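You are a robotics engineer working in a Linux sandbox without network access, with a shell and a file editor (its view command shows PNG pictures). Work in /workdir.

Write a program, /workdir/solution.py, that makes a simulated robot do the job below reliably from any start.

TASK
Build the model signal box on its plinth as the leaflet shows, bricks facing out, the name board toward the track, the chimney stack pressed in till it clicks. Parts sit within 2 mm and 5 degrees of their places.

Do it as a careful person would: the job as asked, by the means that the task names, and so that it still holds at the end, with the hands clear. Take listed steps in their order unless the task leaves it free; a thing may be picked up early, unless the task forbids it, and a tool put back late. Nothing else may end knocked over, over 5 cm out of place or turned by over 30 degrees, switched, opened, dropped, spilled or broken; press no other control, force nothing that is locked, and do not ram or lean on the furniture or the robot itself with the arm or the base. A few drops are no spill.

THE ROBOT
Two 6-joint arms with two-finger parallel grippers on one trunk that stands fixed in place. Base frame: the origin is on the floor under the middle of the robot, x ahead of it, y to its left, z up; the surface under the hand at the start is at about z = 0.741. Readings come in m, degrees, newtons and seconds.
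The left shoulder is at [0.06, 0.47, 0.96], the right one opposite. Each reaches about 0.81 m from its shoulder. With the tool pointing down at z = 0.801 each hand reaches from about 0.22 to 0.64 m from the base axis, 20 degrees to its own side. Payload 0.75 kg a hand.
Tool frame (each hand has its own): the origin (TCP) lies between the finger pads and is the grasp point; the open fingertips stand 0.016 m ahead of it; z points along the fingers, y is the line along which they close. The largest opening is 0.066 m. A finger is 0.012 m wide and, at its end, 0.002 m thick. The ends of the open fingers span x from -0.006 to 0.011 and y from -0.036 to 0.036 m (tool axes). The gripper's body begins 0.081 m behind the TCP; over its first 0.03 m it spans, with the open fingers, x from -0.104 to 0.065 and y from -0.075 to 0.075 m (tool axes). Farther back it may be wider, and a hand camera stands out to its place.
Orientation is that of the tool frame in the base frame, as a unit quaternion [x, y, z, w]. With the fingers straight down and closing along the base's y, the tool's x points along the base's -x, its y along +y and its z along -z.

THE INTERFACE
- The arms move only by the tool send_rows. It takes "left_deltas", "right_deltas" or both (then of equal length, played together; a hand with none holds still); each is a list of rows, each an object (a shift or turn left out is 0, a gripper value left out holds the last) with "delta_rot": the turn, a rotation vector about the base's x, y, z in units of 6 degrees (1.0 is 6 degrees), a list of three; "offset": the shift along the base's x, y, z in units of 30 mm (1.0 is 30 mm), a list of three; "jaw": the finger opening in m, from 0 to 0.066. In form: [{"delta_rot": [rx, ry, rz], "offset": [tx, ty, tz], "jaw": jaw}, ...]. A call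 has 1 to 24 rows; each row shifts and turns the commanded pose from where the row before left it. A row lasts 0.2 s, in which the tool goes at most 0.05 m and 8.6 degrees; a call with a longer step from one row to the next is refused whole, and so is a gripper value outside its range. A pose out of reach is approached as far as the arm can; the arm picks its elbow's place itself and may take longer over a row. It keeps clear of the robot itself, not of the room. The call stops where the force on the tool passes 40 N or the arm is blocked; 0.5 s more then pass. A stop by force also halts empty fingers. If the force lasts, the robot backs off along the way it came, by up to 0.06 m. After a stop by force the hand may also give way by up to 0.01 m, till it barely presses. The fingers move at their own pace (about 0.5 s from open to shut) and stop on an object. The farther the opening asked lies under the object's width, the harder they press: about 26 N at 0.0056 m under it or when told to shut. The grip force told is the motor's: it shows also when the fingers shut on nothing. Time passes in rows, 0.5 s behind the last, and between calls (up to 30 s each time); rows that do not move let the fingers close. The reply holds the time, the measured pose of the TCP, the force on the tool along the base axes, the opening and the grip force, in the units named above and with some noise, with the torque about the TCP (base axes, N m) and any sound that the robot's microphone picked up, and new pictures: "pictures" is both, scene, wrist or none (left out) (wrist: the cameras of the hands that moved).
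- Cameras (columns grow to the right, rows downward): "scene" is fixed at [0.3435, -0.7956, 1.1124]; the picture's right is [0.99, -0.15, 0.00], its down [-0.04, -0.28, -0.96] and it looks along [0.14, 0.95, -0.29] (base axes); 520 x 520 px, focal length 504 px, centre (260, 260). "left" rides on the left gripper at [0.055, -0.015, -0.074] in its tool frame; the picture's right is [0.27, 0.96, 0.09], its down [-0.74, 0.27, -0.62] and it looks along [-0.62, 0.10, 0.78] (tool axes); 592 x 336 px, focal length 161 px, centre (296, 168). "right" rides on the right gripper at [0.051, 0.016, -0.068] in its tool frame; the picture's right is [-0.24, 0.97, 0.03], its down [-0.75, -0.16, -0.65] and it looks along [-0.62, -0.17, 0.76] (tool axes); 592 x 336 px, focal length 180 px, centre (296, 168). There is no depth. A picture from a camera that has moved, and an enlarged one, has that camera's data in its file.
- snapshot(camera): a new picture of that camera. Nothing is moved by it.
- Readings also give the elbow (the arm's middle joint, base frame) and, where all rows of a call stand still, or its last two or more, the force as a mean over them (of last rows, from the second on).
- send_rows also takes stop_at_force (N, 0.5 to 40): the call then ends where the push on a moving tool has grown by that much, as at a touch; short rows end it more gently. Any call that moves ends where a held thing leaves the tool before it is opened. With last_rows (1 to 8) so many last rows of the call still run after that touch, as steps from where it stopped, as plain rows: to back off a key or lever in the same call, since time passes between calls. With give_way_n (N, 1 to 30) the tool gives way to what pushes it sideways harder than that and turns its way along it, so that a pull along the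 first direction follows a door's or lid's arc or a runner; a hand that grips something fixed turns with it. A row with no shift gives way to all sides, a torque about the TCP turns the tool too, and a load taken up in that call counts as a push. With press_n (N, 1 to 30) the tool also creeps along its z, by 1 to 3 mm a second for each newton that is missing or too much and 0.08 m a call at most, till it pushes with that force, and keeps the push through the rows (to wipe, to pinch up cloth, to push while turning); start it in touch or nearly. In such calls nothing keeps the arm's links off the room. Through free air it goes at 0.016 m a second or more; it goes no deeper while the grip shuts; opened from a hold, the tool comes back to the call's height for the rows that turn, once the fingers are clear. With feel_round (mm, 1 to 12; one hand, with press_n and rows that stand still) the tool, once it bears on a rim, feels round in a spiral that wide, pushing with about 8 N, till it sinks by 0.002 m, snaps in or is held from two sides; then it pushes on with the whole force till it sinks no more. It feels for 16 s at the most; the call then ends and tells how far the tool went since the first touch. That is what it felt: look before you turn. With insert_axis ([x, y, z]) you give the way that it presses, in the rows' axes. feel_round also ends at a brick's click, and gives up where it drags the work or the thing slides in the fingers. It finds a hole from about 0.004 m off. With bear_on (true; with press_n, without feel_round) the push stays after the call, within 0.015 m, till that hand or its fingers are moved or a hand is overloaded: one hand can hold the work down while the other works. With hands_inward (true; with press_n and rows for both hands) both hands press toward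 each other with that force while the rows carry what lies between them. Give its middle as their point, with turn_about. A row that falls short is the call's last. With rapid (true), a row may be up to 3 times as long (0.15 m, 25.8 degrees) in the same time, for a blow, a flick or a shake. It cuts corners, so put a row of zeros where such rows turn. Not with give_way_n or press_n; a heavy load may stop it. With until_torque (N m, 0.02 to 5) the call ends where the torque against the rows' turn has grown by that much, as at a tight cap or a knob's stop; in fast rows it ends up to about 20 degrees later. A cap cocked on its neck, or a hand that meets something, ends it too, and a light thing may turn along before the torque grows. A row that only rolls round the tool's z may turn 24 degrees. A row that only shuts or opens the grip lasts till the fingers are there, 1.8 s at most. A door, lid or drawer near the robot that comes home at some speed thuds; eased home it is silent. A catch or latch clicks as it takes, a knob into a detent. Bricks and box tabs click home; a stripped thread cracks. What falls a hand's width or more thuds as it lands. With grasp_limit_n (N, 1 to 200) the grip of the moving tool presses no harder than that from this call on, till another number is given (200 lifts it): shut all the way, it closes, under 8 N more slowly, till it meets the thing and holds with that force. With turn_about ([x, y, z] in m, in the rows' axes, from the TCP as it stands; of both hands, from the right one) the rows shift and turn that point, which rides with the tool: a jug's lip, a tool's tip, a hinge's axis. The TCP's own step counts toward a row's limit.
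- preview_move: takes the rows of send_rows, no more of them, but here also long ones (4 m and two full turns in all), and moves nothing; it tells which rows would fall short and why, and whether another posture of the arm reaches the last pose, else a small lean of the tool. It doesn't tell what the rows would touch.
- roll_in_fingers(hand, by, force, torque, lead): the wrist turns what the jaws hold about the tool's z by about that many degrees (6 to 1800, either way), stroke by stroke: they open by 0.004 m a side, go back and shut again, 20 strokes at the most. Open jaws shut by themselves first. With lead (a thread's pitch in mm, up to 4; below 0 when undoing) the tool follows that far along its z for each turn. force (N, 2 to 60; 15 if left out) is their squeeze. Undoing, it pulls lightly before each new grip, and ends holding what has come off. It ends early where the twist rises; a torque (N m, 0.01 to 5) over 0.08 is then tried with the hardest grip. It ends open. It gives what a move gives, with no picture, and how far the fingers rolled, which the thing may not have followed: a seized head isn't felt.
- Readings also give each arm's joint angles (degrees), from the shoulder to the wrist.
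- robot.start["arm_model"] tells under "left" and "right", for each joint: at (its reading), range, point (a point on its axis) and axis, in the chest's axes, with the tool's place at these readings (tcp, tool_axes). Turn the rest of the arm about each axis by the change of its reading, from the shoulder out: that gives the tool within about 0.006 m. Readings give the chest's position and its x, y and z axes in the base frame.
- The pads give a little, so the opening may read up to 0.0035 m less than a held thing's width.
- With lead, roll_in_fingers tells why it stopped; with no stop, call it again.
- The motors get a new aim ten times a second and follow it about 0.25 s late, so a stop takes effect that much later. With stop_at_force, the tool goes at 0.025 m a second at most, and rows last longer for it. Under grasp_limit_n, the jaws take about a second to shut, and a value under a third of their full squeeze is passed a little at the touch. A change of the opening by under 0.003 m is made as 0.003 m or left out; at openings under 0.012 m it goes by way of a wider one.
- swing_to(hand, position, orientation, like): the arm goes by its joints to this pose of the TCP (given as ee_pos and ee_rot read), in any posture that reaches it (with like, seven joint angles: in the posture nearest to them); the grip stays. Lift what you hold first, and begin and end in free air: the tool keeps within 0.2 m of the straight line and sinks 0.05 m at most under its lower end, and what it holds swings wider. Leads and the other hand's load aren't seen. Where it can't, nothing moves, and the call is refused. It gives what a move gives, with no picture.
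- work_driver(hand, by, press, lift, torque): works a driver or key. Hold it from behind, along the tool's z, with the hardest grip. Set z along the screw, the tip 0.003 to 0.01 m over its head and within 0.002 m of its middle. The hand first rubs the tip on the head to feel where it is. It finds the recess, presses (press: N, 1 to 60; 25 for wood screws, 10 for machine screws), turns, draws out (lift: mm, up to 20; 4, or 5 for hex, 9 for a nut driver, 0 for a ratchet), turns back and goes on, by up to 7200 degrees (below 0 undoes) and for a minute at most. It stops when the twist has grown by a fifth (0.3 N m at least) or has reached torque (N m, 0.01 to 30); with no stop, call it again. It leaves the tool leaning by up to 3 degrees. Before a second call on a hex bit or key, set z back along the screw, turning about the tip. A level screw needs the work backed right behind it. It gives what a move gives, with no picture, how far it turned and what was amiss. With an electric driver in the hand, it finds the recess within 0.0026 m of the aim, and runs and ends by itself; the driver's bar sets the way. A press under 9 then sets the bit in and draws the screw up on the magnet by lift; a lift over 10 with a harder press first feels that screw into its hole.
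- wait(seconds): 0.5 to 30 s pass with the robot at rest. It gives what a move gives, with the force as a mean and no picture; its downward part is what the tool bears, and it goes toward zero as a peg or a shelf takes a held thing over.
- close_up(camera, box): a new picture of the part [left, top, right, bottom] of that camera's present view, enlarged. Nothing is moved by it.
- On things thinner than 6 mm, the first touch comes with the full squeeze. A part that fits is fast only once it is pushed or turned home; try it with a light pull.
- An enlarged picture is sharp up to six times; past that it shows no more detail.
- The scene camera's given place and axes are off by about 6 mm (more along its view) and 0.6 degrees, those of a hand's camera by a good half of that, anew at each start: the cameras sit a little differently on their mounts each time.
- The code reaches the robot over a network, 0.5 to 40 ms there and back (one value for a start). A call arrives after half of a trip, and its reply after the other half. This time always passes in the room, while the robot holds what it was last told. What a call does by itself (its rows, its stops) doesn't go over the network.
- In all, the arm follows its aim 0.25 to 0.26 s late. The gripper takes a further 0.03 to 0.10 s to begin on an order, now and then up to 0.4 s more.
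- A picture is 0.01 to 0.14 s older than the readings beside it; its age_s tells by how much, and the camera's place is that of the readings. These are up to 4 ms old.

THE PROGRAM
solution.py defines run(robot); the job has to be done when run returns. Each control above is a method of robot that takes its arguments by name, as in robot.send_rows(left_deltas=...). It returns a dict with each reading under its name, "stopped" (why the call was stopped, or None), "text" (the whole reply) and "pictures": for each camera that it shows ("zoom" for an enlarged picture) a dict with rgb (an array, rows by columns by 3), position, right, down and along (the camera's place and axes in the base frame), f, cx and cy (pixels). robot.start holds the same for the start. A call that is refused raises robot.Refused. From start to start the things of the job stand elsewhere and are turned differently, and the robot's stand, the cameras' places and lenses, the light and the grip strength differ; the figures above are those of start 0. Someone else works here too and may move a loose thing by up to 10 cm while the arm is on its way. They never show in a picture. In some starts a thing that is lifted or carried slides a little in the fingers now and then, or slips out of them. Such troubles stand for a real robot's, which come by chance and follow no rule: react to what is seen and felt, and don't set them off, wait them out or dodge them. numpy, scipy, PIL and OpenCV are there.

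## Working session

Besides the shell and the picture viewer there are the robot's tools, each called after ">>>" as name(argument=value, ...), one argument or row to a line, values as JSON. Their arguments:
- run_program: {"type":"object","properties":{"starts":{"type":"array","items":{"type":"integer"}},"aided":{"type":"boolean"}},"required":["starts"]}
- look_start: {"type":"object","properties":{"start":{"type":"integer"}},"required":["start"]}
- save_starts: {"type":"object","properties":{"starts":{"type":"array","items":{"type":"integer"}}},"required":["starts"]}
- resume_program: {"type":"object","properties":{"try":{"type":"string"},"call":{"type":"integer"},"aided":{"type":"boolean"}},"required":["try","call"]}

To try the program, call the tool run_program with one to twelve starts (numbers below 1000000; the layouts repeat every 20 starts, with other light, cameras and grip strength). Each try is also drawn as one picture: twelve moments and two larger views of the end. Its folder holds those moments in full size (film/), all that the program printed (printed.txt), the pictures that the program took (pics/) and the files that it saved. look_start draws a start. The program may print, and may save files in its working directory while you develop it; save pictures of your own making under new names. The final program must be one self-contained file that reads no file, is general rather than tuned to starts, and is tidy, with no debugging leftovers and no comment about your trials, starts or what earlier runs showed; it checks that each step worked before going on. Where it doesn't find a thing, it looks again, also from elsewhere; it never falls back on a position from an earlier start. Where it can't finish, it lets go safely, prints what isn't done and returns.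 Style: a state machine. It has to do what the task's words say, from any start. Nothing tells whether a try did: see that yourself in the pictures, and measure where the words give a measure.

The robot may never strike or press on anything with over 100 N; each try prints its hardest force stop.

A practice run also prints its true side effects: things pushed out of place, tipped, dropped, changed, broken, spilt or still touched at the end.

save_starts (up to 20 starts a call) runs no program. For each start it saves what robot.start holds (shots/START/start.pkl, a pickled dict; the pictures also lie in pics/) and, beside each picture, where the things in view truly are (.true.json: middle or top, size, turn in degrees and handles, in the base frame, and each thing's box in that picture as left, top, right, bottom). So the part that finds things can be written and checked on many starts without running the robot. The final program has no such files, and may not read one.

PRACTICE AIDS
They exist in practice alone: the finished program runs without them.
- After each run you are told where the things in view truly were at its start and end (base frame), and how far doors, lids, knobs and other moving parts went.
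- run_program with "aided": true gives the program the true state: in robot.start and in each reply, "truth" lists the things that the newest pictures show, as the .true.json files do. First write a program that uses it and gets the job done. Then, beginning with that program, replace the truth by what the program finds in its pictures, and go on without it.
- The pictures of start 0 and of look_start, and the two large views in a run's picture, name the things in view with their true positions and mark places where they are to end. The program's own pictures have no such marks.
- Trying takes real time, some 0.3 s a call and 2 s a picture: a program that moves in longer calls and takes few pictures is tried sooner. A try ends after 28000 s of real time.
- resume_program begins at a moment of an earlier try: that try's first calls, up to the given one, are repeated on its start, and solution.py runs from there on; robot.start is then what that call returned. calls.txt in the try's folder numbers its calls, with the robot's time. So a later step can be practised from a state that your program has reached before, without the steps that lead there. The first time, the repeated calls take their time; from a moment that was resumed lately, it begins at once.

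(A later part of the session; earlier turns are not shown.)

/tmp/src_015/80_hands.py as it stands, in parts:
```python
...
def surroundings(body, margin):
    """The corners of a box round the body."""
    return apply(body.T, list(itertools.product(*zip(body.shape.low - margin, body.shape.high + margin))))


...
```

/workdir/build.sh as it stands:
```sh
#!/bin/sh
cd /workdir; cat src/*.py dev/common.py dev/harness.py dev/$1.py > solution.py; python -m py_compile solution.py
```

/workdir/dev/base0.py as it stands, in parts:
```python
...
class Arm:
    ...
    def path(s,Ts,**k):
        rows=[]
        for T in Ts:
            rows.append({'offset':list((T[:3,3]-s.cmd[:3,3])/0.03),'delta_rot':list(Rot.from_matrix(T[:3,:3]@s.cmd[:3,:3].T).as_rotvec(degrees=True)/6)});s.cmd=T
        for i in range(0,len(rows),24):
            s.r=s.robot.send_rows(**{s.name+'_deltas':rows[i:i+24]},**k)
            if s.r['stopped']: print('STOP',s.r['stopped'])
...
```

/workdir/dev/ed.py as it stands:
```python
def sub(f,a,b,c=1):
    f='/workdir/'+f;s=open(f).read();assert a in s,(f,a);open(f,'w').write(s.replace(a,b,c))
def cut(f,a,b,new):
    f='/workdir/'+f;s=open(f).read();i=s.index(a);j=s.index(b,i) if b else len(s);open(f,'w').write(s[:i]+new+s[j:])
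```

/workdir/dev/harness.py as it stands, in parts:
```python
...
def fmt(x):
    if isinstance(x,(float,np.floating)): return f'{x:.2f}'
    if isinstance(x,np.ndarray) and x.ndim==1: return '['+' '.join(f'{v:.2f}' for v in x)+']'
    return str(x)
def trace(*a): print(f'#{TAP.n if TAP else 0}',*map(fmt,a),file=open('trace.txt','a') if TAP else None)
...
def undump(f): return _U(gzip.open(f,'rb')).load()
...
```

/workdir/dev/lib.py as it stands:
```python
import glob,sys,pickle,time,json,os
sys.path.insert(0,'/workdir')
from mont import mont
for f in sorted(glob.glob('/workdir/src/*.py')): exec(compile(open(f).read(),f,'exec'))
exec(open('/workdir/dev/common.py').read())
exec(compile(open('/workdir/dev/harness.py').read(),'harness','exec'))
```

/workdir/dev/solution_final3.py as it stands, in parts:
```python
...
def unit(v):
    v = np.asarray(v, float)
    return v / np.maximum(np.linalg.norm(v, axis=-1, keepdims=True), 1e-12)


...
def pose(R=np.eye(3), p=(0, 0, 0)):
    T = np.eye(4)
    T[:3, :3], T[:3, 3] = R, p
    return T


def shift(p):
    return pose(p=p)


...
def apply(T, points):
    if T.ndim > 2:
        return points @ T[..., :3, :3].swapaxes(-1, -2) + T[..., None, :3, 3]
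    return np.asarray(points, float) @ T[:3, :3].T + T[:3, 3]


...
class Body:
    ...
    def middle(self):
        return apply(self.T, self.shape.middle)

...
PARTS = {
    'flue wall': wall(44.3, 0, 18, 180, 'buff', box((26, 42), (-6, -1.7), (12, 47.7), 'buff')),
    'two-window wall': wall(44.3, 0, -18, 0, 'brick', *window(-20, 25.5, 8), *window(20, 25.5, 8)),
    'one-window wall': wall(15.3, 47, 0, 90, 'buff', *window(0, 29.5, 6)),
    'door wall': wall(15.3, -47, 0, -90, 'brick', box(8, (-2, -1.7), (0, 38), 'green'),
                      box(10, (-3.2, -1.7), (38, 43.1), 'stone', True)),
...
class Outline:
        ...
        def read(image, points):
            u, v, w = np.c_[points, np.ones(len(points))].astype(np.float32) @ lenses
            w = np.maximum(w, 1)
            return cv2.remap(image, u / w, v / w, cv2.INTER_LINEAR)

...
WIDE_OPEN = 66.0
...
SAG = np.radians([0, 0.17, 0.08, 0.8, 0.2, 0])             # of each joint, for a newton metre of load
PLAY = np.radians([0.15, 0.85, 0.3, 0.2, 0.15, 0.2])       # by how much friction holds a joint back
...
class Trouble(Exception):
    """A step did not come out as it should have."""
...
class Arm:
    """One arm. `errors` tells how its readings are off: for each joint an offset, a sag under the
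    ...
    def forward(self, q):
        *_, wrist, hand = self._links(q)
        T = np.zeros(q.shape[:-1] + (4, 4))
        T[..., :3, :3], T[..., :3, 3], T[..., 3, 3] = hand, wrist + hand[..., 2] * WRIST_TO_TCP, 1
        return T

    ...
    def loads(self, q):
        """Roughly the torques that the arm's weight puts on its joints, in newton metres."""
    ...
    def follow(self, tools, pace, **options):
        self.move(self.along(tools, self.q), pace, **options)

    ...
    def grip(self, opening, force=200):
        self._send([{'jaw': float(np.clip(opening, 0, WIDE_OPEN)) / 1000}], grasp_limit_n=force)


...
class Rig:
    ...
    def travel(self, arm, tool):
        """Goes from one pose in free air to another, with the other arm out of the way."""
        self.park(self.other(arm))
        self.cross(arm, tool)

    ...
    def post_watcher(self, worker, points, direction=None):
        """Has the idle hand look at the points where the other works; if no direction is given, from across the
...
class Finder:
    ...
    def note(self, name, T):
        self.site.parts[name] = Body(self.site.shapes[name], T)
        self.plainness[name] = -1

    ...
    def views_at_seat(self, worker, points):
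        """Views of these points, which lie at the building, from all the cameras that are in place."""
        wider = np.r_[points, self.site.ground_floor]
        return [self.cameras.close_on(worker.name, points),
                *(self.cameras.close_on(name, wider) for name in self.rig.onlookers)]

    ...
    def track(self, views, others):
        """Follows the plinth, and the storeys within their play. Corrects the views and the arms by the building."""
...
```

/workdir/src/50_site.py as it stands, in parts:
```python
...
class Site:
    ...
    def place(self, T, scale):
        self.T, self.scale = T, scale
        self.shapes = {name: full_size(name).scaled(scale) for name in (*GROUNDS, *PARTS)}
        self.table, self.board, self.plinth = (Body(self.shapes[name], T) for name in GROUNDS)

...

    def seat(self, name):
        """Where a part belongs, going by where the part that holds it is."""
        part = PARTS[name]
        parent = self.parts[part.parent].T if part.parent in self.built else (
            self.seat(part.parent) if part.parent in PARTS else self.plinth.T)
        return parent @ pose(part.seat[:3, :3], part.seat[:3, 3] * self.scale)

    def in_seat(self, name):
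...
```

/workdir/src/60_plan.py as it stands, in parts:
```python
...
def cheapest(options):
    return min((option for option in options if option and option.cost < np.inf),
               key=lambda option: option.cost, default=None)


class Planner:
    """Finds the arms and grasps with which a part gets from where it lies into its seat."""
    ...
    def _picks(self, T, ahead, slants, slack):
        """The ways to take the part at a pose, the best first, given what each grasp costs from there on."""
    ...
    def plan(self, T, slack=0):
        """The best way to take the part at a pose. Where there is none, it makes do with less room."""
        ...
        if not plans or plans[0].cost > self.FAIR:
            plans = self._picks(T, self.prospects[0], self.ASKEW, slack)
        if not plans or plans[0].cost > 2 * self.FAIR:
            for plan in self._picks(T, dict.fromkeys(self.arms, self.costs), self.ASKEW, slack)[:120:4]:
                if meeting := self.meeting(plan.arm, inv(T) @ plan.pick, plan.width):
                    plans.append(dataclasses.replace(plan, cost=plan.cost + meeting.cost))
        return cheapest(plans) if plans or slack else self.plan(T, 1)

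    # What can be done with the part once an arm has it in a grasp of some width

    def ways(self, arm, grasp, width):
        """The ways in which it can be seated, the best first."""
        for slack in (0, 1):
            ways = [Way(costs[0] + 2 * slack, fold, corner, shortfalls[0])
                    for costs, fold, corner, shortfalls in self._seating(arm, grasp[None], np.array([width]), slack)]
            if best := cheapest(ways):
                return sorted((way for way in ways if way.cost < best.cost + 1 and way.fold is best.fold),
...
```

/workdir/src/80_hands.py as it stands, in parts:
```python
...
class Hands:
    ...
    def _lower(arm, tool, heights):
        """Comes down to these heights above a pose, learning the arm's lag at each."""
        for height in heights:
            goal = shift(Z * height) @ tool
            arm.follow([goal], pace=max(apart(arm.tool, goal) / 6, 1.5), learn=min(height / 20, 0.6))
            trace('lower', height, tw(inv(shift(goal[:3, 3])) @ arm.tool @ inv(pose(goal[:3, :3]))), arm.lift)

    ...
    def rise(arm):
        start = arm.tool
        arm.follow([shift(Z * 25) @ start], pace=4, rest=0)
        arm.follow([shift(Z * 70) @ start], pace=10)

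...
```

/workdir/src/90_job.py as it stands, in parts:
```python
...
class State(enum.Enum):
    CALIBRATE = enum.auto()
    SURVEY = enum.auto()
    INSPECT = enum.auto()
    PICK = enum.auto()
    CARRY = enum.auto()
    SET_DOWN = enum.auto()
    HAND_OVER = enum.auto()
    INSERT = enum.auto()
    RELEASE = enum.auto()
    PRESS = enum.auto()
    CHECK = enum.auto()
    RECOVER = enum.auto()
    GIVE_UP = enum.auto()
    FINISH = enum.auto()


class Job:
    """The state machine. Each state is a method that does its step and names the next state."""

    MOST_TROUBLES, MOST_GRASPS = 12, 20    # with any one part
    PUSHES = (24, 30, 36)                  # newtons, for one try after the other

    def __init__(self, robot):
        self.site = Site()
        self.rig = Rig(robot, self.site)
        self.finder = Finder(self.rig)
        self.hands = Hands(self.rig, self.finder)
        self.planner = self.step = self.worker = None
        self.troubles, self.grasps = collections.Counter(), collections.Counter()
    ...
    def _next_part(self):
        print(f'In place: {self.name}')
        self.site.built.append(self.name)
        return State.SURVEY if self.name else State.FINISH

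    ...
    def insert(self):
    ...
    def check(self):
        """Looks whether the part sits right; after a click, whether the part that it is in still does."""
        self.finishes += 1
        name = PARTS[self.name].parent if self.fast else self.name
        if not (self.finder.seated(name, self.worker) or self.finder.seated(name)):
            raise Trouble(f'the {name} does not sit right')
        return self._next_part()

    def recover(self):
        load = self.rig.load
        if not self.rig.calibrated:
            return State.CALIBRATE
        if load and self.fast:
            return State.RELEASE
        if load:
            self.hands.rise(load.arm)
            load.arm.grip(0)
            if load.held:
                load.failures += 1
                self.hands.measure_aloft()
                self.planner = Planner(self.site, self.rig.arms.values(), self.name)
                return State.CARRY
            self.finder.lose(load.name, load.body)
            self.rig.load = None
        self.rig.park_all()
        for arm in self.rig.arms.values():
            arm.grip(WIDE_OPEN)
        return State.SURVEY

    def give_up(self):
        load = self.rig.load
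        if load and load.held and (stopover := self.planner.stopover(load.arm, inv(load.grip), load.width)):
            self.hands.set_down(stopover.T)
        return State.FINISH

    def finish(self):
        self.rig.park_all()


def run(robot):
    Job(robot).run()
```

```bash
cd /workdir && export OMP_NUM_THREADS=1 && python - <<'E'
import sys
sys.path.insert(0,'/workdir/dev')
from ed import *
sub('src/50_site.py','''    def seat(self, name):
        """Where a part belongs, going by where the part that holds it is."""
        part = PARTS[name]
        parent = self.parts[part.parent].T if part.parent in self.built else (
            self.seat(part.parent) if part.parent in PARTS else self.plinth.T)
        return parent @ pose(part.seat[:3, :3], part.seat[:3, 3] * self.scale)
''','''    def seat(self, name, ideal=False):
        """Where a part belongs, going by where the part that holds it is; if ideal, by the plinth alone."""
        part = PARTS[name]
        parent = self.parts[part.parent].T if part.parent in self.built and not ideal else (
            self.seat(part.parent, ideal) if part.parent in PARTS else self.plinth.T)
        return parent @ pose(part.seat[:3, :3], part.seat[:3, 3] * self.scale)

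    def drift(self, name):
        """How the plays of the storeys have shifted a seated part from its ideal place."""
        body = self.parts[name]
        return (body.middle - apply(self.seat(name, ideal=True), body.shape.middle)) * (1, 1, 0)
''')
sub('src/60_plan.py','''    # What can be done with the part once''','''    def pinch(self, T, direction):
        """The best way to close the fingers on the part, as nearly as can be along that direction."""
        aslant = 1 - np.abs((T @ self.grasps)[:, :3, 1] @ unit(direction))
        return cheapest(self._picks(T, dict.fromkeys(self.arms, self.costs + 20 * aslant), self.SQUARE, 0))

    # What can be done with the part once''')
sub('src/80_hands.py','''        arm.grip(WIDE_OPEN)
        return arm

''','''        arm.grip(WIDE_OPEN)
        return arm

    def centre(self, name, plan):
        """Nudges a seated part to its ideal place, and the storeys with it: the hand stands still there while the
        fingers close lightly and open again."""
        arm, body = plan.arm, self.site.parts[name]
        self.rig.travel(arm, shift(Z * 50) @ plan.pick)
        self.rig.post_watcher(arm, body.middle[None])
        arm.grip(plan.opening)
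        self._lower(arm, plan.pick, (32,))
        self.finder.track(self.finder.views_at_seat(arm, body.surroundings(35)), [body])
        tool = self.site.seat(name, ideal=True) @ inv(body.T) @ plan.pick
        for _ in range(5):
            self._lower(arm, tool, (14, 6, 0))
            if abs((inv(tool) @ arm.tool)[1, 3]) < 0.4:
                arm.grip(plan.width, self.LIGHT_GRIP)
                trace('pinched', arm.opening, plan.width, arm.reply[arm.name + '_gripper_force'])
                arm.grip(plan.opening)
                break
            arm.follow([shift(Z * 22) @ arm.tool], pace=4)
        self.rise(arm)
        arm.grip(WIDE_OPEN)

''')
sub('src/90_job.py','''    CHECK = enum.auto()
''','''    CHECK = enum.auto()
    CENTRE = enum.auto()
''')
sub('src/90_job.py','''    PUSHES = (24, 30, 36) ''','''    MOST_FINISHES, MOST_DRIFT = 6, 1.3     # the drift in millimetres
    PUSHES = (24, 30, 36) ''')
sub('src/90_job.py','''            raise Trouble(f'the {name} does not sit right')
        return self._next_part()
''','''            raise Trouble(f'the {name} does not sit right')
        return State.CENTRE if self.fast else self._next_part()

    def centre(self):
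        """The push may have shifted each storey within its play. Where that adds up, the top is nudged back."""
        site, name = self.site, self.name
        self.finder.note(name, site.seat(name))
        drift = max(map(site.drift, (name, PARTS[name].parent)), key=np.linalg.norm)
        trace('DRIFT', *(site.drift(n) @ site.plinth.T[:3, :2] for n in (*site.storeys, name)))
        if np.linalg.norm(drift) > self.MOST_DRIFT and self.finishes < self.MOST_FINISHES:
            if plan := Planner(site, self.rig.arms.values(), name).pinch(site.seat(name), drift):
                trace('pinch', plan.arm.name, plan.cost, plan.opening, *(inv(site.seat(name)) @ plan.pick)[:3, 1:].T)
                self.hands.centre(name, plan)
                self.worker = plan.arm
                return State.CHECK
        return self._next_part()
''')
E
cd dev; cat > t60.py <<'E'
from lib import *
import glob
for f in sorted(glob.glob('../runs/03[015]*/k*_PRESS.pkl'))[::2]:
    job,_=undump(f);site=job.site;n='chimney';T=site.seat(n);job.finder.note(n,T)
    P=Planner(site,job.rig.arms.values(),n);o=[]
    for d in T[:3,:2].T:
        p=P.pinch(T,d);o+=[p and (p.arm.name,fmt(p.cost),fmt(p.opening),*map(fmt,(inv(T)@p.pick)[:3,1:].T))]
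    print(f[8:19],fmt(site.drift(n)),*o,sep='\n   ')
E
python t60.py | tr -d "',"; for x in 029_start36:1187 031_start67:1252 035_start71:1191; do grep -m1 -E "^ *${x#*:}[ :.]" ../runs/${x%:*}/calls.txt; done
```

```text
030_start38
   [2.03 -1.56 0.00]
   (left 0.04 35.07 [-1.00 -0.00 0.00] [-0.00 -0.00 -1.00] [0.00 0.00 9.68])
   (left 0.11 35.07 [-0.00 1.00 0.00] [-0.00 -0.00 -1.00] [0.00 0.00 9.68])
030_start42
   [0.86 0.37 -0.00]
   (left 0.24 35.33 [1.00 -0.00 -0.00] [0.00 0.13 -0.99] [0.00 0.78 10.10])
   (left 0.28 35.33 [-0.00 -1.00 -0.00] [0.13 -0.00 -0.99] [0.78 0.00 10.10])
030_start45
   [0.33 -0.43 -0.00]
   (left 1.02 35.54 [1.00 -0.00 0.00] [0.00 0.38 -0.92] [0.00 1.53 12.65])
   (left 0.95 35.54 [0.00 -1.00 -0.00] [0.38 -0.00 -0.92] [1.53 0.00 12.65])
031_start61
   [1.65 -1.07 -0.00]
   (left 0.27 35.37 [1.00 0.00 -0.00] [-0.00 0.13 -0.99] [0.00 0.78 10.16])
   (left 0.32 35.37 [0.00 -1.00 -0.00] [0.13 0.00 -0.99] [0.78 0.00 10.16])
031_start63
   [1.63 0.88 -0.00]
   (right 0.25 35.56 [1.00 -0.00 -0.00] [-0.00 0.13 -0.99] [0.00 0.78 10.43])
   (right 0.26 35.56 [0.00 1.00 0.00] [-0.13 0.00 -0.99] [-0.78 0.00 10.43])
031_start67
   [-1.63 -0.91 -0.00]
   (left 1.14 35.77 [1.00 -0.00 -0.00] [-0.00 0.50 -0.87] [0.00 2.00 13.21])
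   (right 1.07 35.77 [-0.00 1.00 -0.00] [-0.38 0.00 -0.92] [-1.53 -0.00 12.98])
035_start74
   [-0.55 -0.73 -0.00]
   (right 1.20 35.68 [1.00 -0.00 -0.00] [0.00 0.50 -0.87] [0.00 2.00 13.08])
   (left 1.27 35.68 [-0.00 -1.00 0.00] [0.50 -0.00 -0.87] [2.00 0.00 13.08])
035_start78
   [4.14 -1.21 -0.00]
   (left 0.06 35.06 [-1.00 -0.00 -0.00] [-0.00 0.00 -1.00] [0.00 -0.00 9.67])
   (left 0.12 35.06 [0.00 1.00 -0.00] [-0.00 0.00 -1.00] [0.00 -0.00 9.67])
035_start78
   [5.28 1.00 -0.00]
   (left 0.06 35.06 [-1.00 0.00 -0.00] [-0.00 -0.00 -1.00] [0.00 -0.00 9.67])
   (left 0.04 35.06 [-0.00 1.00 0.00] [-0.00 -0.00 -1.00] [0.00 -0.00 9.67])
035_start78
   [5.90 0.25 -0.00]
   (left 0.07 35.06 [-1.00 -0.00 -0.00] [0.00 0.00 -1.00] [-0.00 0.00 9.67])
   (left 0.04 35.06 [0.00 1.00 0.00] [0.00 0.00 -1.00] [-0.00 0.00 9.67])
035_start79
   [0.46 0.66 0.00]
   (left 0.55 35.14 [1.00 -0.00 -0.00] [0.00 0.13 -0.99] [0.00 0.52 11.81])
   (left 0.52 35.14 [0.00 -1.00 0.00] [0.13 -0.00 -0.99] [0.52 0.00 11.81])
1187 2274.9 s send_rows
1252 2364.2 s send_rows
1191 2332.9 s send_rows
```

```bash
cd /workdir && export OMP_NUM_THREADS=1 && python - <<'E'
import sys
sys.path.insert(0,'/workdir/dev')
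from ed import *
sub('src/80_hands.py',"self._lower(arm, tool, (14, 6, 0))\n            if abs(","self._lower(arm, tool, (14, 6, 1.5))\n            if abs(")
s=open('dev/e6.py').read()
open('dev/e9.py','w').write(s+"\nJob.MOST_DRIFT=0\n")
E
cd dev; cat > t61.py <<'E'
from lib import *
import glob,collections
job,_=undump(glob.glob('../runs/030_start38/k*_PRESS.pkl')[0]);site=job.site
job.troubles=collections.Counter();job.finishes=2
def send(self,rows,**o):
    if 'jaw' in rows[0]: self.opening=rows[0]['jaw']*1000;print('jaw',self.name,self.opening,o)
def drive(self,ps):
    self.command=self.forward(ps[-1]);self.q=ps[-1]+SAG*self.loads(ps[-1])
Arm._send=send;Arm.drive=drive;PLAY*=0
job.finder.track=lambda *a:0;job.rig.cameras.close_on=lambda *a:0
print(job.centre())
E
python t61.py
```

```text
#0 DRIFT [-0.09 -0.89] [0.81 0.26] [1.20 1.27] [1.31 2.20]
#0 pinch left 2.83 35.07 [-0.00 1.00 0.00] [-0.00 -0.00 -1.00] [0.00 0.00 9.68]
#0 watcher [67.17 12.82 66.23 -5.37 70.07 71.92] [131.48 -118.08 432.51]
jaw left 35.070316295033166 {'grasp_limit_n': 200}
#0 lower 32 [-0.01 0.02 0.06 -0.00 -0.00 -0.00] -5.80
#0 lower 14 [-0.02 0.02 0.05 -0.00 -0.00 -0.00] -5.80
#0 lower 6 [-0.02 0.02 0.05 -0.00 -0.00 -0.00] -5.80
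#0 lower 1.50 [-0.02 0.02 0.05 -0.00 -0.00 -0.00] -5.80
jaw left 11.070316295033164 {'grasp_limit_n': 4}
#0 pinched 11.07 11.07 0.10
jaw left 35.070316295033166 {'grasp_limit_n': 200}
jaw left 66.0 {'grasp_limit_n': 200}
State.CHECK
```

```bash
cd /workdir && ./build.sh e9
```

```text
(no output)
```

>>> run_program(
  starts=[90,91,92,93,94,95],
)

```text
start 90: the program ran to its end; ended at 2804 s after 1373 calls; force stops 0; side effects: none; picture: runs/044_start90/film.png
truly, at the start (base frame, m): two-window wall middle [0.483, 0.114, 0.779], turned -86.0 degrees; flue wall middle [0.434, 0.108, 0.779], turned -91.0 degrees; door wall middle [0.362, 0.146, 0.779], turned -91.0 degrees; one-window wall middle [0.336, 0.061, 0.779], turned -105.0 degrees; socketed floor middle [0.508, -0.079, 0.765], turned -167.0 degrees; lever frame middle [0.368, -0.389, 0.774], turned -53.0 degrees; model stove middle [0.386, -0.371, 0.776], turned 102.0 degrees; model desk middle [0.265, -0.315, 0.759], turned 59.0 degrees; glazed cabin middle [0.539, -0.272, 0.78], turned 67.0 degrees; slate roof middle [0.376, -0.277, 0.773], turned -66.0 degrees; green stair unit middle [0.476, -0.388, 0.784], turned -42.0 degrees; brick chimney stack middle [0.591, -0.047, 0.753], turned -51.0 degrees; signal box plinth middle [0.388, -0.11, 0.786], turned -91.0 degrees; signal box kit board middle [0.428, -0.111, 0.756], turned -91.0 degrees; green t-shirt middle [0.562, -0.622, 0.779], its own corners (two of the hem, then the upper outer ends) [[0.641, -0.619, 0.748], [0.569, -0.626, 0.748], [0.514, -0.523, 0.748], [0.616, -0.7, 0.748]], the middle of its top edge [0.479, -0.598, 0.752], 20% lying open; blue plug middle [0.505, 0.305, 0.753], turned 89.0 degrees
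truly, at the end (base frame, m): two-window wall middle [0.387, -0.088, 0.792], turned -92.0 degrees; flue wall middle [0.423, -0.089, 0.792], turned 88.0 degrees; door wall middle [0.406, -0.043, 0.792], turned 178.0 degrees; one-window wall middle [0.403, -0.132, 0.792], turned -2.0 degrees; socketed floor middle [0.404, -0.088, 0.817], turned -92.0 degrees; lever frame middle [0.395, -0.082, 0.835], turned -93.0 degrees; model desk middle [0.413, -0.101, 0.83], turned -92.0 degrees; glazed cabin middle [0.404, -0.088, 0.842], turned -92.0 degrees; slate roof middle [0.403, -0.088, 0.875], turned -92.0 degrees; green stair unit middle [0.402, -0.16, 0.792], turned -92.0 degrees; brick chimney stack middle [0.414, -0.059, 0.9], turned 178.0 degrees
In place: flue wall
In place: two-window wall
In place: one-window wall
In place: door wall
In place: floor
In place: stairs
In place: desk
In place: stove
In place: lever frame
In place: cabin
In place: roof
In place: chimney
The signal box is built.

start 91: the program ran to its end; ended at 3234 s after 1549 calls; force stops 0; side effects: none; picture: runs/044_start91/film.png
truly, at the start (base frame, m): two-window wall middle [0.497, 0.103, 0.767], turned -92.0 degrees; flue wall middle [0.426, 0.092, 0.767], turned -92.0 degrees; door wall middle [0.351, 0.135, 0.767], turned -92.0 degrees; one-window wall middle [0.334, 0.066, 0.767], turned -87.0 degrees; socketed floor middle [0.536, -0.201, 0.751], turned 122.0 degrees; lever frame middle [0.543, -0.379, 0.76], turned -56.0 degrees; model stove middle [0.332, -0.252, 0.763], turned -64.0 degrees; model desk middle [0.524, -0.398, 0.755], turned -70.0 degrees; glazed cabin middle [0.505, -0.312, 0.768], turned 87.0 degrees; slate roof middle [0.391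, -0.304, 0.759], turned -46.0 degrees; green stair unit middle [0.469, -0.398, 0.772], turned 119.0 degrees; brick chimney stack middle [0.289, -0.224, 0.75], turned 67.0 degrees; signal box plinth middle [0.372, -0.135, 0.774], turned -92.0 degrees; signal box kit board middle [0.414, -0.137, 0.742], turned -92.0 degrees; blue plug middle [0.502, 0.277, 0.739], turned 88.0 degrees; red plug middle [0.578, 0.274, 0.739], turned 88.0 degrees
truly, at the end (base frame, m): two-window wall middle [0.368, -0.115, 0.78], turned -92.0 degrees; flue wall middle [0.406, -0.116, 0.78], turned 88.0 degrees; door wall middle [0.387, -0.069, 0.78], turned 178.0 degrees; one-window wall middle [0.385, -0.162, 0.78], turned -2.0 degrees; socketed floor middle [0.387, -0.115, 0.806], turned -91.0 degrees; lever frame middle [0.378, -0.109, 0.825], turned -91.0 degrees; model desk middle [0.396, -0.129, 0.82], turned -91.0 degrees; glazed cabin middle [0.387, -0.116, 0.832], turned -91.0 degrees; slate roof middle [0.387, -0.116, 0.867], turned -91.0 degrees; green stair unit middle [0.384, -0.191, 0.779], turned -92.0 degrees; brick chimney stack middle [0.397, -0.085, 0.894], turned 177.0 degrees
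INSERT: it is not clear how the flue wall lies in the fingers
INSERT: it is not clear how the flue wall lies in the fingers
In place: flue wall
In place: two-window wall
In place: one-window wall
In place: door wall
In place: floor
In place: stairs
In place: desk
In place: stove
In place: lever frame
In place: cabin
In place: roof
CENTRE: the right arm stopped: stopped in row 1 (right hand): the held thing left the tool; the commanded pose is now the measured one
No longer in place: roof
INSPECT: the roof is not where it was
In place: roof
In place: chimney
The signal box is built.

start 92: the program ran to its end; ended at 2777 s after 1403 calls; force stops 0; side effects: none; picture: runs/044_start92/film.png
truly, at the start (base frame, m): two-window wall middle [0.512, 0.227, 0.775], turned -90.0 degrees; flue wall middle [0.445, 0.227, 0.775], turned -90.0 degrees; door wall middle [0.372, 0.265, 0.775], turned -90.0 degrees; one-window wall middle [0.372, 0.19, 0.775], turned -90.0 degrees; socketed floor middle [0.522, 0.0, 0.76], turned 130.0 degrees; lever frame middle [0.313, -0.086, 0.769], turned 162.0 degrees; model stove middle [0.593, -0.267, 0.761], turned -44.0 degrees; model desk middle [0.274, -0.265, 0.754], turned 116.0 degrees; glazed cabin middle [0.562, -0.135, 0.776], turned -48.0 degrees; slate roof middle [0.408, -0.209, 0.768], turned 149.0 degrees; green stair unit middle [0.522, -0.233, 0.78], turned 21.0 degrees; brick chimney stack middle [0.325, 0.237, 0.759], turned -138.0 degrees; signal box plinth middle [0.402, 0.007, 0.782], turned -90.0 degrees; signal box kit board middle [0.443, 0.007, 0.752], turned -90.0 degrees
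truly, at the end (base frame, m): two-window wall middle [0.395, 0.024, 0.788], turned -90.0 degrees; flue wall middle [0.432, 0.024, 0.788], turned 90.0 degrees; door wall middle [0.414, 0.069, 0.788], turned -180.0 degrees; one-window wall middle [0.413, -0.021, 0.788], turned 0.0 degrees; socketed floor middle [0.413, 0.024, 0.813], turned -91.0 degrees; lever frame middle [0.404, 0.029, 0.831], turned -91.0 degrees; model stove middle [0.422, 0.053, 0.834], turned -3.0 degrees; model desk middle [0.421, 0.01, 0.827], turned -91.0 degrees; glazed cabin middle [0.413, 0.024, 0.838], turned -91.0 degrees; slate roof middle [0.413, 0.024, 0.872], turned -90.0 degrees; green stair unit middle [0.413, -0.049, 0.788], turned -90.0 degrees; brick chimney stack middle [0.423, 0.054, 0.897], turned 88.0 degrees
In place: flue wall
In place: two-window wall
In place: one-window wall
In place: door wall
In place: floor
In place: stairs
In place: desk
In place: stove
In place: lever frame
In place: cabin
In place: roof
In place: chimney
The signal box is built.

start 93: the program ran to its end; ended at 2522 s after 1288 calls; force stops 0; side effects: none; picture: runs/044_start93/film.png
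truly, at the start (base frame, m): two-window wall middle [0.486, 0.281, 0.765], turned -85.0 degrees; flue wall middle [0.418, 0.274, 0.765], turned -85.0 degrees; door wall middle [0.34, 0.305, 0.765], turned -85.0 degrees; one-window wall middle [0.333, 0.247, 0.765], turned -80.0 degrees; socketed floor middle [0.539, 0.019, 0.75], turned -45.0 degrees; lever frame middle [0.538, -0.065, 0.759], turned -112.0 degrees; model stove middle [0.298, -0.106, 0.751], turned 168.0 degrees; model desk middle [0.293, -0.013, 0.744], turned -54.0 degrees; glazed cabin middle [0.526, 0.165, 0.766], turned -140.0 degrees; slate roof middle [0.452, -0.138, 0.758], turned 11.0 degrees; green stair unit middle [0.54, -0.218, 0.77], turned -11.0 degrees; brick chimney stack middle [0.53, 0.296, 0.749], turned -88.0 degrees; signal box plinth middle [0.396, 0.047, 0.772], turned -85.0 degrees; signal box kit board middle [0.437, 0.051, 0.741], turned -85.0 degrees; blue plug middle [0.467, 0.473, 0.738], turned 95.0 degrees; red plug middle [0.543, 0.48, 0.738], turned 95.0 degrees
truly, at the end (base frame, m): two-window wall middle [0.389, 0.066, 0.779], turned -85.0 degrees; flue wall middle [0.427, 0.07, 0.779], turned 95.0 degrees; door wall middle [0.403, 0.114, 0.779], turned -175.0 degrees; one-window wall middle [0.411, 0.023, 0.779], turned 5.0 degrees; socketed floor middle [0.407, 0.068, 0.804], turned -85.0 degrees; lever frame middle [0.397, 0.073, 0.822], turned -85.0 degrees; model stove middle [0.412, 0.099, 0.825], turned -85.0 degrees; model desk middle [0.416, 0.056, 0.817], turned -85.0 degrees; glazed cabin middle [0.407, 0.068, 0.829], turned -85.0 degrees; slate roof middle [0.407, 0.068, 0.863], turned -84.0 degrees; green stair unit middle [0.414, -0.005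, 0.778], turned -85.0 degrees; brick chimney stack middle [0.413, 0.099, 0.889], turned -175.0 degrees
In place: flue wall
In place: two-window wall
In place: one-window wall
In place: door wall
In place: floor
In place: stairs
In place: desk
In place: stove
In place: lever frame
In place: cabin
PICK: the right arm stopped: stopped in row 7 (right hand): the held thing left the tool; the commanded pose is now the measured one
In place: roof
In place: chimney
The signal box is built.

start 94: the program ran to its end; ended at 2768 s after 1333 calls; force stops 0; side effects: none; picture: runs/044_start94/film.png
truly, at the start (base frame, m): two-window wall middle [0.553, 0.177, 0.768], turned -83.0 degrees; flue wall middle [0.483, 0.169, 0.768], turned -83.0 degrees; door wall middle [0.403, 0.198, 0.768], turned -83.0 degrees; one-window wall middle [0.434, 0.118, 0.768], turned -83.0 degrees; socketed floor middle [0.602, 0.237, 0.752], turned 141.0 degrees; lever frame middle [0.376, -0.026, 0.762], turned 128.0 degrees; model stove middle [0.584, -0.293, 0.764], turned 137.0 degrees; model desk middle [0.396, -0.251, 0.757], turned -40.0 degrees; glazed cabin middle [0.597, -0.079, 0.769], turned -74.0 degrees; slate roof middle [0.535, -0.261, 0.761], turned -109.0 degrees; green stair unit middle [0.624, -0.315, 0.773], turned 34.0 degrees; brick chimney stack middle [0.611, 0.042, 0.751], turned 88.0 degrees; signal box plinth middle [0.467, -0.064, 0.775], turned -83.0 degrees; signal box kit board middle [0.509, -0.059, 0.744], turned -83.0 degrees; blue plug middle [0.528, 0.363, 0.74], turned 97.0 degrees; yellow plug middle [0.561, 0.412, 0.74], turned 97.0 degrees
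truly, at the end (base frame, m): two-window wall middle [0.461, -0.049, 0.781], turned -84.0 degrees; flue wall middle [0.499, -0.044, 0.781], turned 96.0 degrees; door wall middle [0.474, 0.0, 0.781], turned -174.0 degrees; one-window wall middle [0.484, -0.093, 0.781], turned 6.0 degrees; socketed floor middle [0.479, -0.047, 0.807], turned -85.0 degrees; lever frame middle [0.469, -0.042, 0.826], turned -85.0 degrees; model stove middle [0.484, -0.015, 0.828], turned 95.0 degrees; model desk middle [0.489, -0.06, 0.821], turned 95.0 degrees; glazed cabin middle [0.479, -0.047, 0.833], turned -85.0 degrees; slate roof middle [0.479, -0.048, 0.868], turned -85.0 degrees; green stair unit middle [0.487, -0.122, 0.781], turned -84.0 degrees; brick chimney stack middle [0.486, -0.016, 0.895], turned 95.0 degrees
In place: flue wall
In place: two-window wall
In place: one-window wall
In place: door wall
In place: floor
In place: stairs
In place: desk
In place: stove
In place: lever frame
In place: cabin
In place: roof
In place: chimney
The signal box is built.

start 95: the program ran to its end; ended at 2577 s after 1330 calls; force stops 0; side effects: none; picture: runs/044_start95/film.png
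truly, at the start (base frame, m): two-window wall middle [0.438, 0.238, 0.769], turned -100.0 degrees; flue wall middle [0.388, 0.237, 0.769], turned -91.0 degrees; door wall middle [0.316, 0.276, 0.769], turned -91.0 degrees; one-window wall middle [0.314, 0.201, 0.769], turned -91.0 degrees; socketed floor middle [0.497, 0.02, 0.754], turned 160.0 degrees; lever frame middle [0.224, 0.018, 0.757], turned 153.0 degrees; model stove middle [0.535, -0.241, 0.755], turned 133.0 degrees; model desk middle [0.316, -0.15, 0.758], turned -22.0 degrees; glazed cabin middle [0.459, -0.109, 0.77], turned -59.0 degrees; slate roof middle [0.389, -0.162, 0.762], turned 87.0 degrees; green stair unit middle [0.454, -0.236, 0.774], turned -36.0 degrees; brick chimney stack middle [0.459, 0.127, 0.753], turned -168.0 degrees; signal box plinth middle [0.341, 0.019, 0.775], turned -91.0 degrees; signal box kit board middle [0.381, 0.018, 0.746], turned -91.0 degrees
truly, at the end (base frame, m): two-window wall middle [0.339, 0.034, 0.782], turned -92.0 degrees; flue wall middle [0.376, 0.033, 0.782], turned 88.0 degrees; door wall middle [0.358, 0.079, 0.782], turned 178.0 degrees; one-window wall middle [0.355, -0.011, 0.782], turned -2.0 degrees; socketed floor middle [0.357, 0.034, 0.806], turned -92.0 degrees; lever frame middle [0.348, 0.04, 0.824], turned -92.0 degrees; model stove middle [0.366, 0.063, 0.827], turned 178.0 degrees; model desk middle [0.365, 0.021, 0.82], turned -92.0 degrees; glazed cabin middle [0.357, 0.034, 0.831], turned -92.0 degrees; slate roof middle [0.357, 0.034, 0.864], turned -92.0 degrees; green stair unit middle [0.355, -0.038, 0.781], turned -92.0 degrees; brick chimney stack middle [0.367, 0.063, 0.89], turned 178.0 degrees
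In place: flue wall
In place: two-window wall
In place: one-window wall
In place: door wall
In place: floor
In place: stairs
In place: desk
In place: stove
In place: lever frame
In place: cabin
In place: roof
In place: chimney
The signal box is built.
```

```bash
cd /workdir; for s in 90 91 92 93 94 95; do echo == $s; grep -B1 -hE "DRIFT|pinch" runs/044_start$s/trace.txt | grep -E "DRIFT|pinch|lower" | sed 's/-0.00/0/g; s/0\.00/0/g' | cut -c1-100; done
```

```text
== 90
#1279 DRIFT [-0.38 -0.02] [-0.71 0.01] [-1.05 -0.25] [-1.02 -0.30]
#1279 pinch right 0.78 35.10 [1.00 0 0] [0 0 -1.00] [0 0 9.73]
#1293 lower 1.50 [0.30 0.33 3.85 -0.01 -0.01 -0.13] 0.30
#1294 pinched 12.90 11.10 2.90
#1301 DRIFT [-0.34 0] [-0.31 0.02] [0.10 -0.46] [0.20 -0.37]
#1301 pinch right 0.74 35.10 [0 1.00 0] [0 0 -1.00] [0 0 9.73]
#1315 lower 1.50 [-0.18 0.04 0.62 0.06 -0.17 -0.27] 4.60
#1316 pinched 12.60 11.10 4.60
#1323 DRIFT [-0.22 -0.05] [-0.18 -0.24] [0.13 -0.31] [0.22 -0.16]
#1323 pinch right 1.82 35.10 [0 1.00 0] [0 0 -1.00] [0 0 9.73]
#1336 lower 1.50 [-0.10 -1.02 -0.06 0.07 -0.22 0.13] 0.60
#1337 pinched 12.90 11.10 2.90
#1344 DRIFT [-0.06 -0.09] [-0.10 -0.52] [0.09 -0.83] [0.24 -0.47]
#1344 pinch right 0.39 35.10 [0 1.00 0] [0 0 -1.00] [0 0 9.73]
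#1361 lower 1.50 [0.23 0.24 0.51 -0.11 0 -0.37] 5.10
#1362 pinched 11.20 11.10 1.20
#1369 DRIFT [0.06 -0.15] [-0.09 -0.53] [0.17 -0.82] [0.31 -0.51]
== 91
#1218 DRIFT [-0.28 0.88] [-0.94 0.87] [-1.20 1.25] [-1.22 1.19]
#1218 pinch right 5.64 35.71 [0 1.00 0] [-0.13 0 -0.99] [-0.78 0 10.64]
#1235 lower 1.50 [0.02 -0.02 0.43 0.04 0.05 0] 4.40
#1236 pinched 13.30 11.71 5.20
#1243 DRIFT [-0.22 0.85] [-0.83 0.41] [-1.00 0.88] [-1.06 0.71]
#1243 pinch right 5.24 35.71 [1.00 0 0] [0 0 -1.00] [0 0 10.59]
#1261 lower 1.50 [0.40 -0.41 0.55 0.03 -0.08 0.05] 3.00
#1262 pinched 11.60 11.71 9.10
#1269 DRIFT [-0.02 0.60] [-0.24 0.36] [-0.33 0.63] [-0.52 -0.02]
#1269 pinch right 2.14 35.71 [0 1.00 0] [-0.13 0 -0.99] [-0.78 0 10.64]
== 92
#1294 DRIFT [0.15 -0.19] [0.15 0.10] [0.37 0.27] [0.60 0.85]
#1294 pinch left 3.63 35.25 [0 -1.00 0] [0.13 0 -0.99] [0.78 0 9.98]
#1311 lower 1.50 [0.29 0.18 -1.69 -0.17 -0.01 0.12] 4.00
#1312 pinched 11.20 11.25 1.80
#1319 DRIFT [0.03 -0.08] [0.27 -0.30] [0.51 -0.26] [0.58 -0.22]
#1319 pinch left 1.53 35.25 [1.00 0 0] [0 0.13 -0.99] [0 0.78 9.98]
#1333 lower 1.50 [-0.83 0.02 0.17 -0.15 0.14 -0.06] 3.50
#1334 pinched 13.00 11.25 0
#1341 DRIFT [0.18 -0.09] [0.51 -0.36] [0.33 -0.26] [0.33 -0.22]
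#1341 pinch left 4.49 35.25 [1.00 0 0] [0 0.13 -0.99] [0 0.78 9.98]
#1354 lower 1.50 [-0.25 0.22 -0.58 -0.12 -0.02 -0.04] 4.50
#1355 pinched 13.00 11.25 0
#1362 DRIFT [0.38 -0.12] [0.02 -0.22] [-0.48 -0.12] [-0.51 -0.12]
#1362 pinch left 0.73 35.25 [1.00 0 0] [0 0.13 -0.99] [0 0.78 9.98]
#1391 lower 1.50 [-0.53 -0.24 0.21 -0.11 -0.03 -0.07] 5.30
#1392 pinched 13.00 11.25 0
#1399 DRIFT [0.40 -0.13] [0.01 -0.22] [-0.28 -0.07] [-0.30 -0.08]
== 93
#1200 DRIFT [0.54 -0.62] [0.50 -0.26] [0.50 0.09] [0.52 0.13]
#1200 pinch left 0.75 35.42 [1.00 0 0] [0 0 -1.00] [0 0 10.18]
#1213 lower 1.50 [0.67 -0.28 0.34 -0.05 -0.01 0.01] 0.50
#1214 pinched 13.10 11.42 3.60
#1221 DRIFT [0.34 -0.76] [0.48 -0.30] [0.78 0.06] [0.72 0.04]
#1221 pinch left 0.18 35.42 [1.00 0 0] [0 0 -1.00] [0 0 10.18]
#1234 lower 1.50 [0.55 0.22 -0.05 0.01 -0.17 0.11] -2.40
#1235 pinched 13.10 11.42 3.90
#1242 DRIFT [0.16 -0.69] [0.07 -0.30] [0.31 -0.14] [0.20 -0.40]
#1242 pinch left 2.13 35.42 [0 1.00 0] [0.13 0 -0.99] [0.78 0 10.23]
#1255 lower 1.50 [-0.18 -0.52 1.12 -0.01 0.14 -0.03] -1.20
#1256 pinched 13.10 11.42 3.90
#1263 DRIFT [0 -0.63] [0.05 -0.55] [0.44 -0.42] [0.32 -0.63]
#1263 pinch left 2.26 35.42 [0 1.00 0] [0.13 0 -0.99] [0.78 0 10.23]
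#1276 lower 1.50 [-0.24 -0.48 0.11 -0.26 0.27 0] 4.30
#1277 pinched 12.90 11.42 3.90
#1284 DRIFT [-0.04 -0.67] [-0.14 -0.65] [0.35 -0.73] [0.23 -0.96]
== 94
#1223 DRIFT [0.36 -0.29] [0.82 -0.86] [1.08 -0.84] [1.20 -0.62]
#1223 pinch right 5.28 35.67 [1.00 0 0] [0 0.50 -0.87] [0 2.00 13.07]
#1239 lower 1.50 [-0.13 -0.24 -2.69 -0.02 0.08 0.02] 0.90
#1240 pinched 13.40 11.67 3.60
#1247 DRIFT [0.34 -0.08] [0.66 -0.84] [0.24 -0.77] [0.31 -0.76]
#1247 pinch left 2.76 35.67 [0 -1.00 0] [0.50 0 -0.87] [2.00 0 13.07]
#1268 lower 1.50 [-0.26 -0.48 0.11 -0.12 -0.25 -0.18] 4.20
#1269 pinched 13.40 11.67 3.60
#1276 DRIFT [0.49 -0.05] [0.69 -0.46] [0.66 -0.04] [0.78 0.13]
#1276 pinch right 1.47 35.67 [1.00 0 0] [0 0.50 -0.87] [0 2.00 13.07]
#1297 lower 1.50 [0 0.20 1.00 0.05 0.04 0.05] 2.10
#1298 pinched 13.40 11.67 3.60
#1305 DRIFT [0.40 -0.18] [0.01 -0.43] [-0.45 -0.14] [-0.38 -0.11]
#1305 pinch right 2.16 35.67 [1.00 0 0] [0 0.50 -0.87] [0 2.00 13.07]
#1320 lower 1.50 [0.14 0.27 0.91 0.09 0.01 0.11] 4.40
#1321 pinched 13.40 11.67 4.00
#1328 DRIFT [0.41 -0.53] [0.72 -0.37] [0.91 -0.07] [1.02 0.08]
== 95
#1226 DRIFT [0.77 -0.47] [0.39 0.80] [0.53 1.14] [0.50 1.31]
#1226 pinch left 1.43 35.16 [0 1.00 0] [0 0 -1.00] [0 0 9.81]
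#1239 lower 1.50 [0.28 -0.09 -0.05 -0.05 0.07 -0.12] 3.60
#1240 pinched 12.80 11.16 0
#1247 DRIFT [1.04 -0.52] [0.12 0.70] [0.39 0.63] [0.28 0.59]
#1247 pinch left 3.19 35.16 [0 1.00 0] [0 0 -1.00] [0 0 9.81]
#1268 lower 1.50 [0.23 0.12 -0.74 -0.08 -0.01 -0.16] 2.80
#1269 pinched 11.00 11.16 1.50
#1276 DRIFT [1.07 -0.61] [0.01 0.24] [0.27 0.30] [0.15 0.18]
#1276 pinch left 5.26 35.16 [0 1.00 0] [0 0 -1.00] [0 0 9.81]
#1289 lower 1.50 [0.11 0.15 -0.12 0.14 0.15 0.04] 4.40
#1290 pinched 11.30 11.16 0.30
#1297 DRIFT [1.16 -0.64] [0.13 0.13] [0.37 0.52] [0.34 0.69]
#1297 pinch left 2.20 35.16 [0 1.00 0] [0 0 -1.00] [0 0 9.81]
#1318 lower 1.50 [-0.16 0.15 -1.04 -0.01 -0.03 0.01] 3.90
#1319 pinched 11.00 11.16 3.00
#1326 DRIFT [1.29 -0.60] [0.10 0.04] [0.33 -0.05] [0.24 -0.05]
```

```bash
cd /workdir && awk -F'[# ]' '$2>=1269 && $2<=1400' runs/044_start91/trace.txt | grep -vE "slide|stock|watcher" | cut -c1-150 | sed 's/ slid .*plays/ plays/' | head -40; ls runs/044_start91/v1[23][0-9][0-9]*.jpg | sed 's/.*\///' | tr '\n' ' '; cd dev; cat stack.py | head -8
```

```text
#1269    anew right 0.82 0.86 [0.01 -0.36 0.54]
#1269    anew left 0.69 0.75 [-0.82 0.62 1.35]
#1269 plays [-0.30 0.98 -0.04] [-0.42 -0.48 -0.21] [-
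#1269 SEATED roof 0.86 0.87 [-0.14 0.20 0.11 -0.21 -0.02 -0.02] 0.32 scan 0.84 [-0.00 0.00 0.00]
#1269 STATE CENTRE chimney t 3274 cpu 534 MB 456
#1269 DRIFT [-0.02 0.60] [-0.24 0.36] [-0.33 0.63] [-0.52 -0.02]
#1269 pinch right 2.14 35.71 [-0.00 1.00 -0.00] [-0.13 0.00 -0.99] [-0.78 0.00 10.64]
#1277 lower 32 [-0.45 -0.61 -2.20 -0.19 0.14 0.22] 4.20
#1280 plays [-0.01 0.58 -0.12] [-0.26 -0.25 -0.3
#1281 lower 14 [1.00 0.49 1.38 -0.18 0.12 -0.09] 4.90
#1282 lower 6 [-0.43 -0.40 -0.85 0.05 0.03 -0.22] 4.50
#1283 lower 1.50 [-0.58 -0.18 0.67 0.21 -0.14 -0.16] 3.90
#1285 lower 14 [-0.50 0.05 -0.54 0.46 -0.23 0.03] 4.10
#1286 lower 6 [-1.67 -0.97 -1.37 -0.27 0.33 0.21] 1.10
#1287 lower 1.50 [-0.07 0.14 -0.95 -0.12 0.19 -0.21] 3.80
#1288 REPLY stopped in row 1 (right hand): the held thing left the tool; the commanded pose is now the measured one {'stopped in row 1 (right hand)': 
#1288 TROUBLE the right arm stopped: stopped in row 1 (right hand): the held thing left the tool; the commanded pose is now the measured one
#1288 STATE RECOVER chimney t 3319 cpu 539 MB 456
#1294 REPLY None {'heard': 'thud, thud'}
#1294 STATE SURVEY chimney t 3346 cpu 540 MB 456
#1306    anew left 0.54 0.63 [-0.01 0.90 0.41]
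#1306 plays [0.17 0.35 -0.05] [0.07 -0.20 -0.26] 
#1306 SEATED roof 0.33 -0.21 [-0.67 -0.13 5.06 0.00 -0.37 -0.46] 5.12 scan -0.21 [-1.00 0.00 4.90]
#1316 seek chimney chimney -0.32 -0.32 [-74.83 8.63 117.32]
#1322 seek chimney chimney 0.78 0.25 [-66.70 27.91 114.18]
#1329 seek chimney chimney 0.78 0.18 [-56.25 11.18 131.35]
#1329 STATE INSPECT roof t 3448 cpu 573 MB 619
#1336 inspect roof roof 0.43 [13.67 -15.57 6.61 -0.48 42.21 174.62]
#1336 TROUBLE the roof is not where it was
#1336 STATE RECOVER roof t 3472 cpu 583 MB 619
#1339 STATE SURVEY roof t 3480 cpu 583 MB 619
#1350 plays [0.48 0.33 -0.01] [-0.43 0.11 -0.32]
#1350 SEATED cabin 0.77 0.61 [-0.54 0.31 -0.19 0.02 0.04 0.14] 0.63 scan 0.55 [0.00 0.00 0.00]
#1370 seek roof roof 0.81 0.37 [-43.26 -188.75 -1.36]
#1370 seek roof roof -1.06 -1.06 [236.63 -192.80 -4.35]
#1370 seek roof roof -1.15 -1.15 [146.12 -191.86 -2.04]
#1377 seek chimney chimney 1.21 0.28 [228.57 7.30 1.12]
#1377 seek chimney chimney -1.30 -1.30 [271.02 176.53 -0.01]
#1377 seek chimney chimney -0.88 -0.88 [187.29 191.01 1.70]
v1205_seated.jpg v1218_seated.jpg v1243_seated.jpg v1269_seated.jpg v1306_seated.jpg v1322_examine.jpg v1329_examine.jpg v1336_examine.jpg v1350_seated.jpg v1370_examine.jpg v1377_examine.jpg # usage: stack.py run scale glob...   -> /tmp/a.png
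import cv2,numpy as np,sys,glob
fs=[f for g in sys.argv[3:] for f in sorted(glob.glob(f'/workdir/runs/{sys.argv[1]}/v*{g}*.jpg'))]
ims=[cv2.imread(f) for f in fs];w=max(i.shape[1] for i in ims)
im=np.vstack([np.pad(i,((0,0),(0,w-i.shape[1]),(0,0))) for i in ims]);sc=float(sys.argv[2])
cv2.imwrite('/tmp/a.png',cv2.resize(im,None,fx=sc,fy=sc,interpolation=cv2.INTER_AREA));print([f.split('/')[-1] for f in fs])
```

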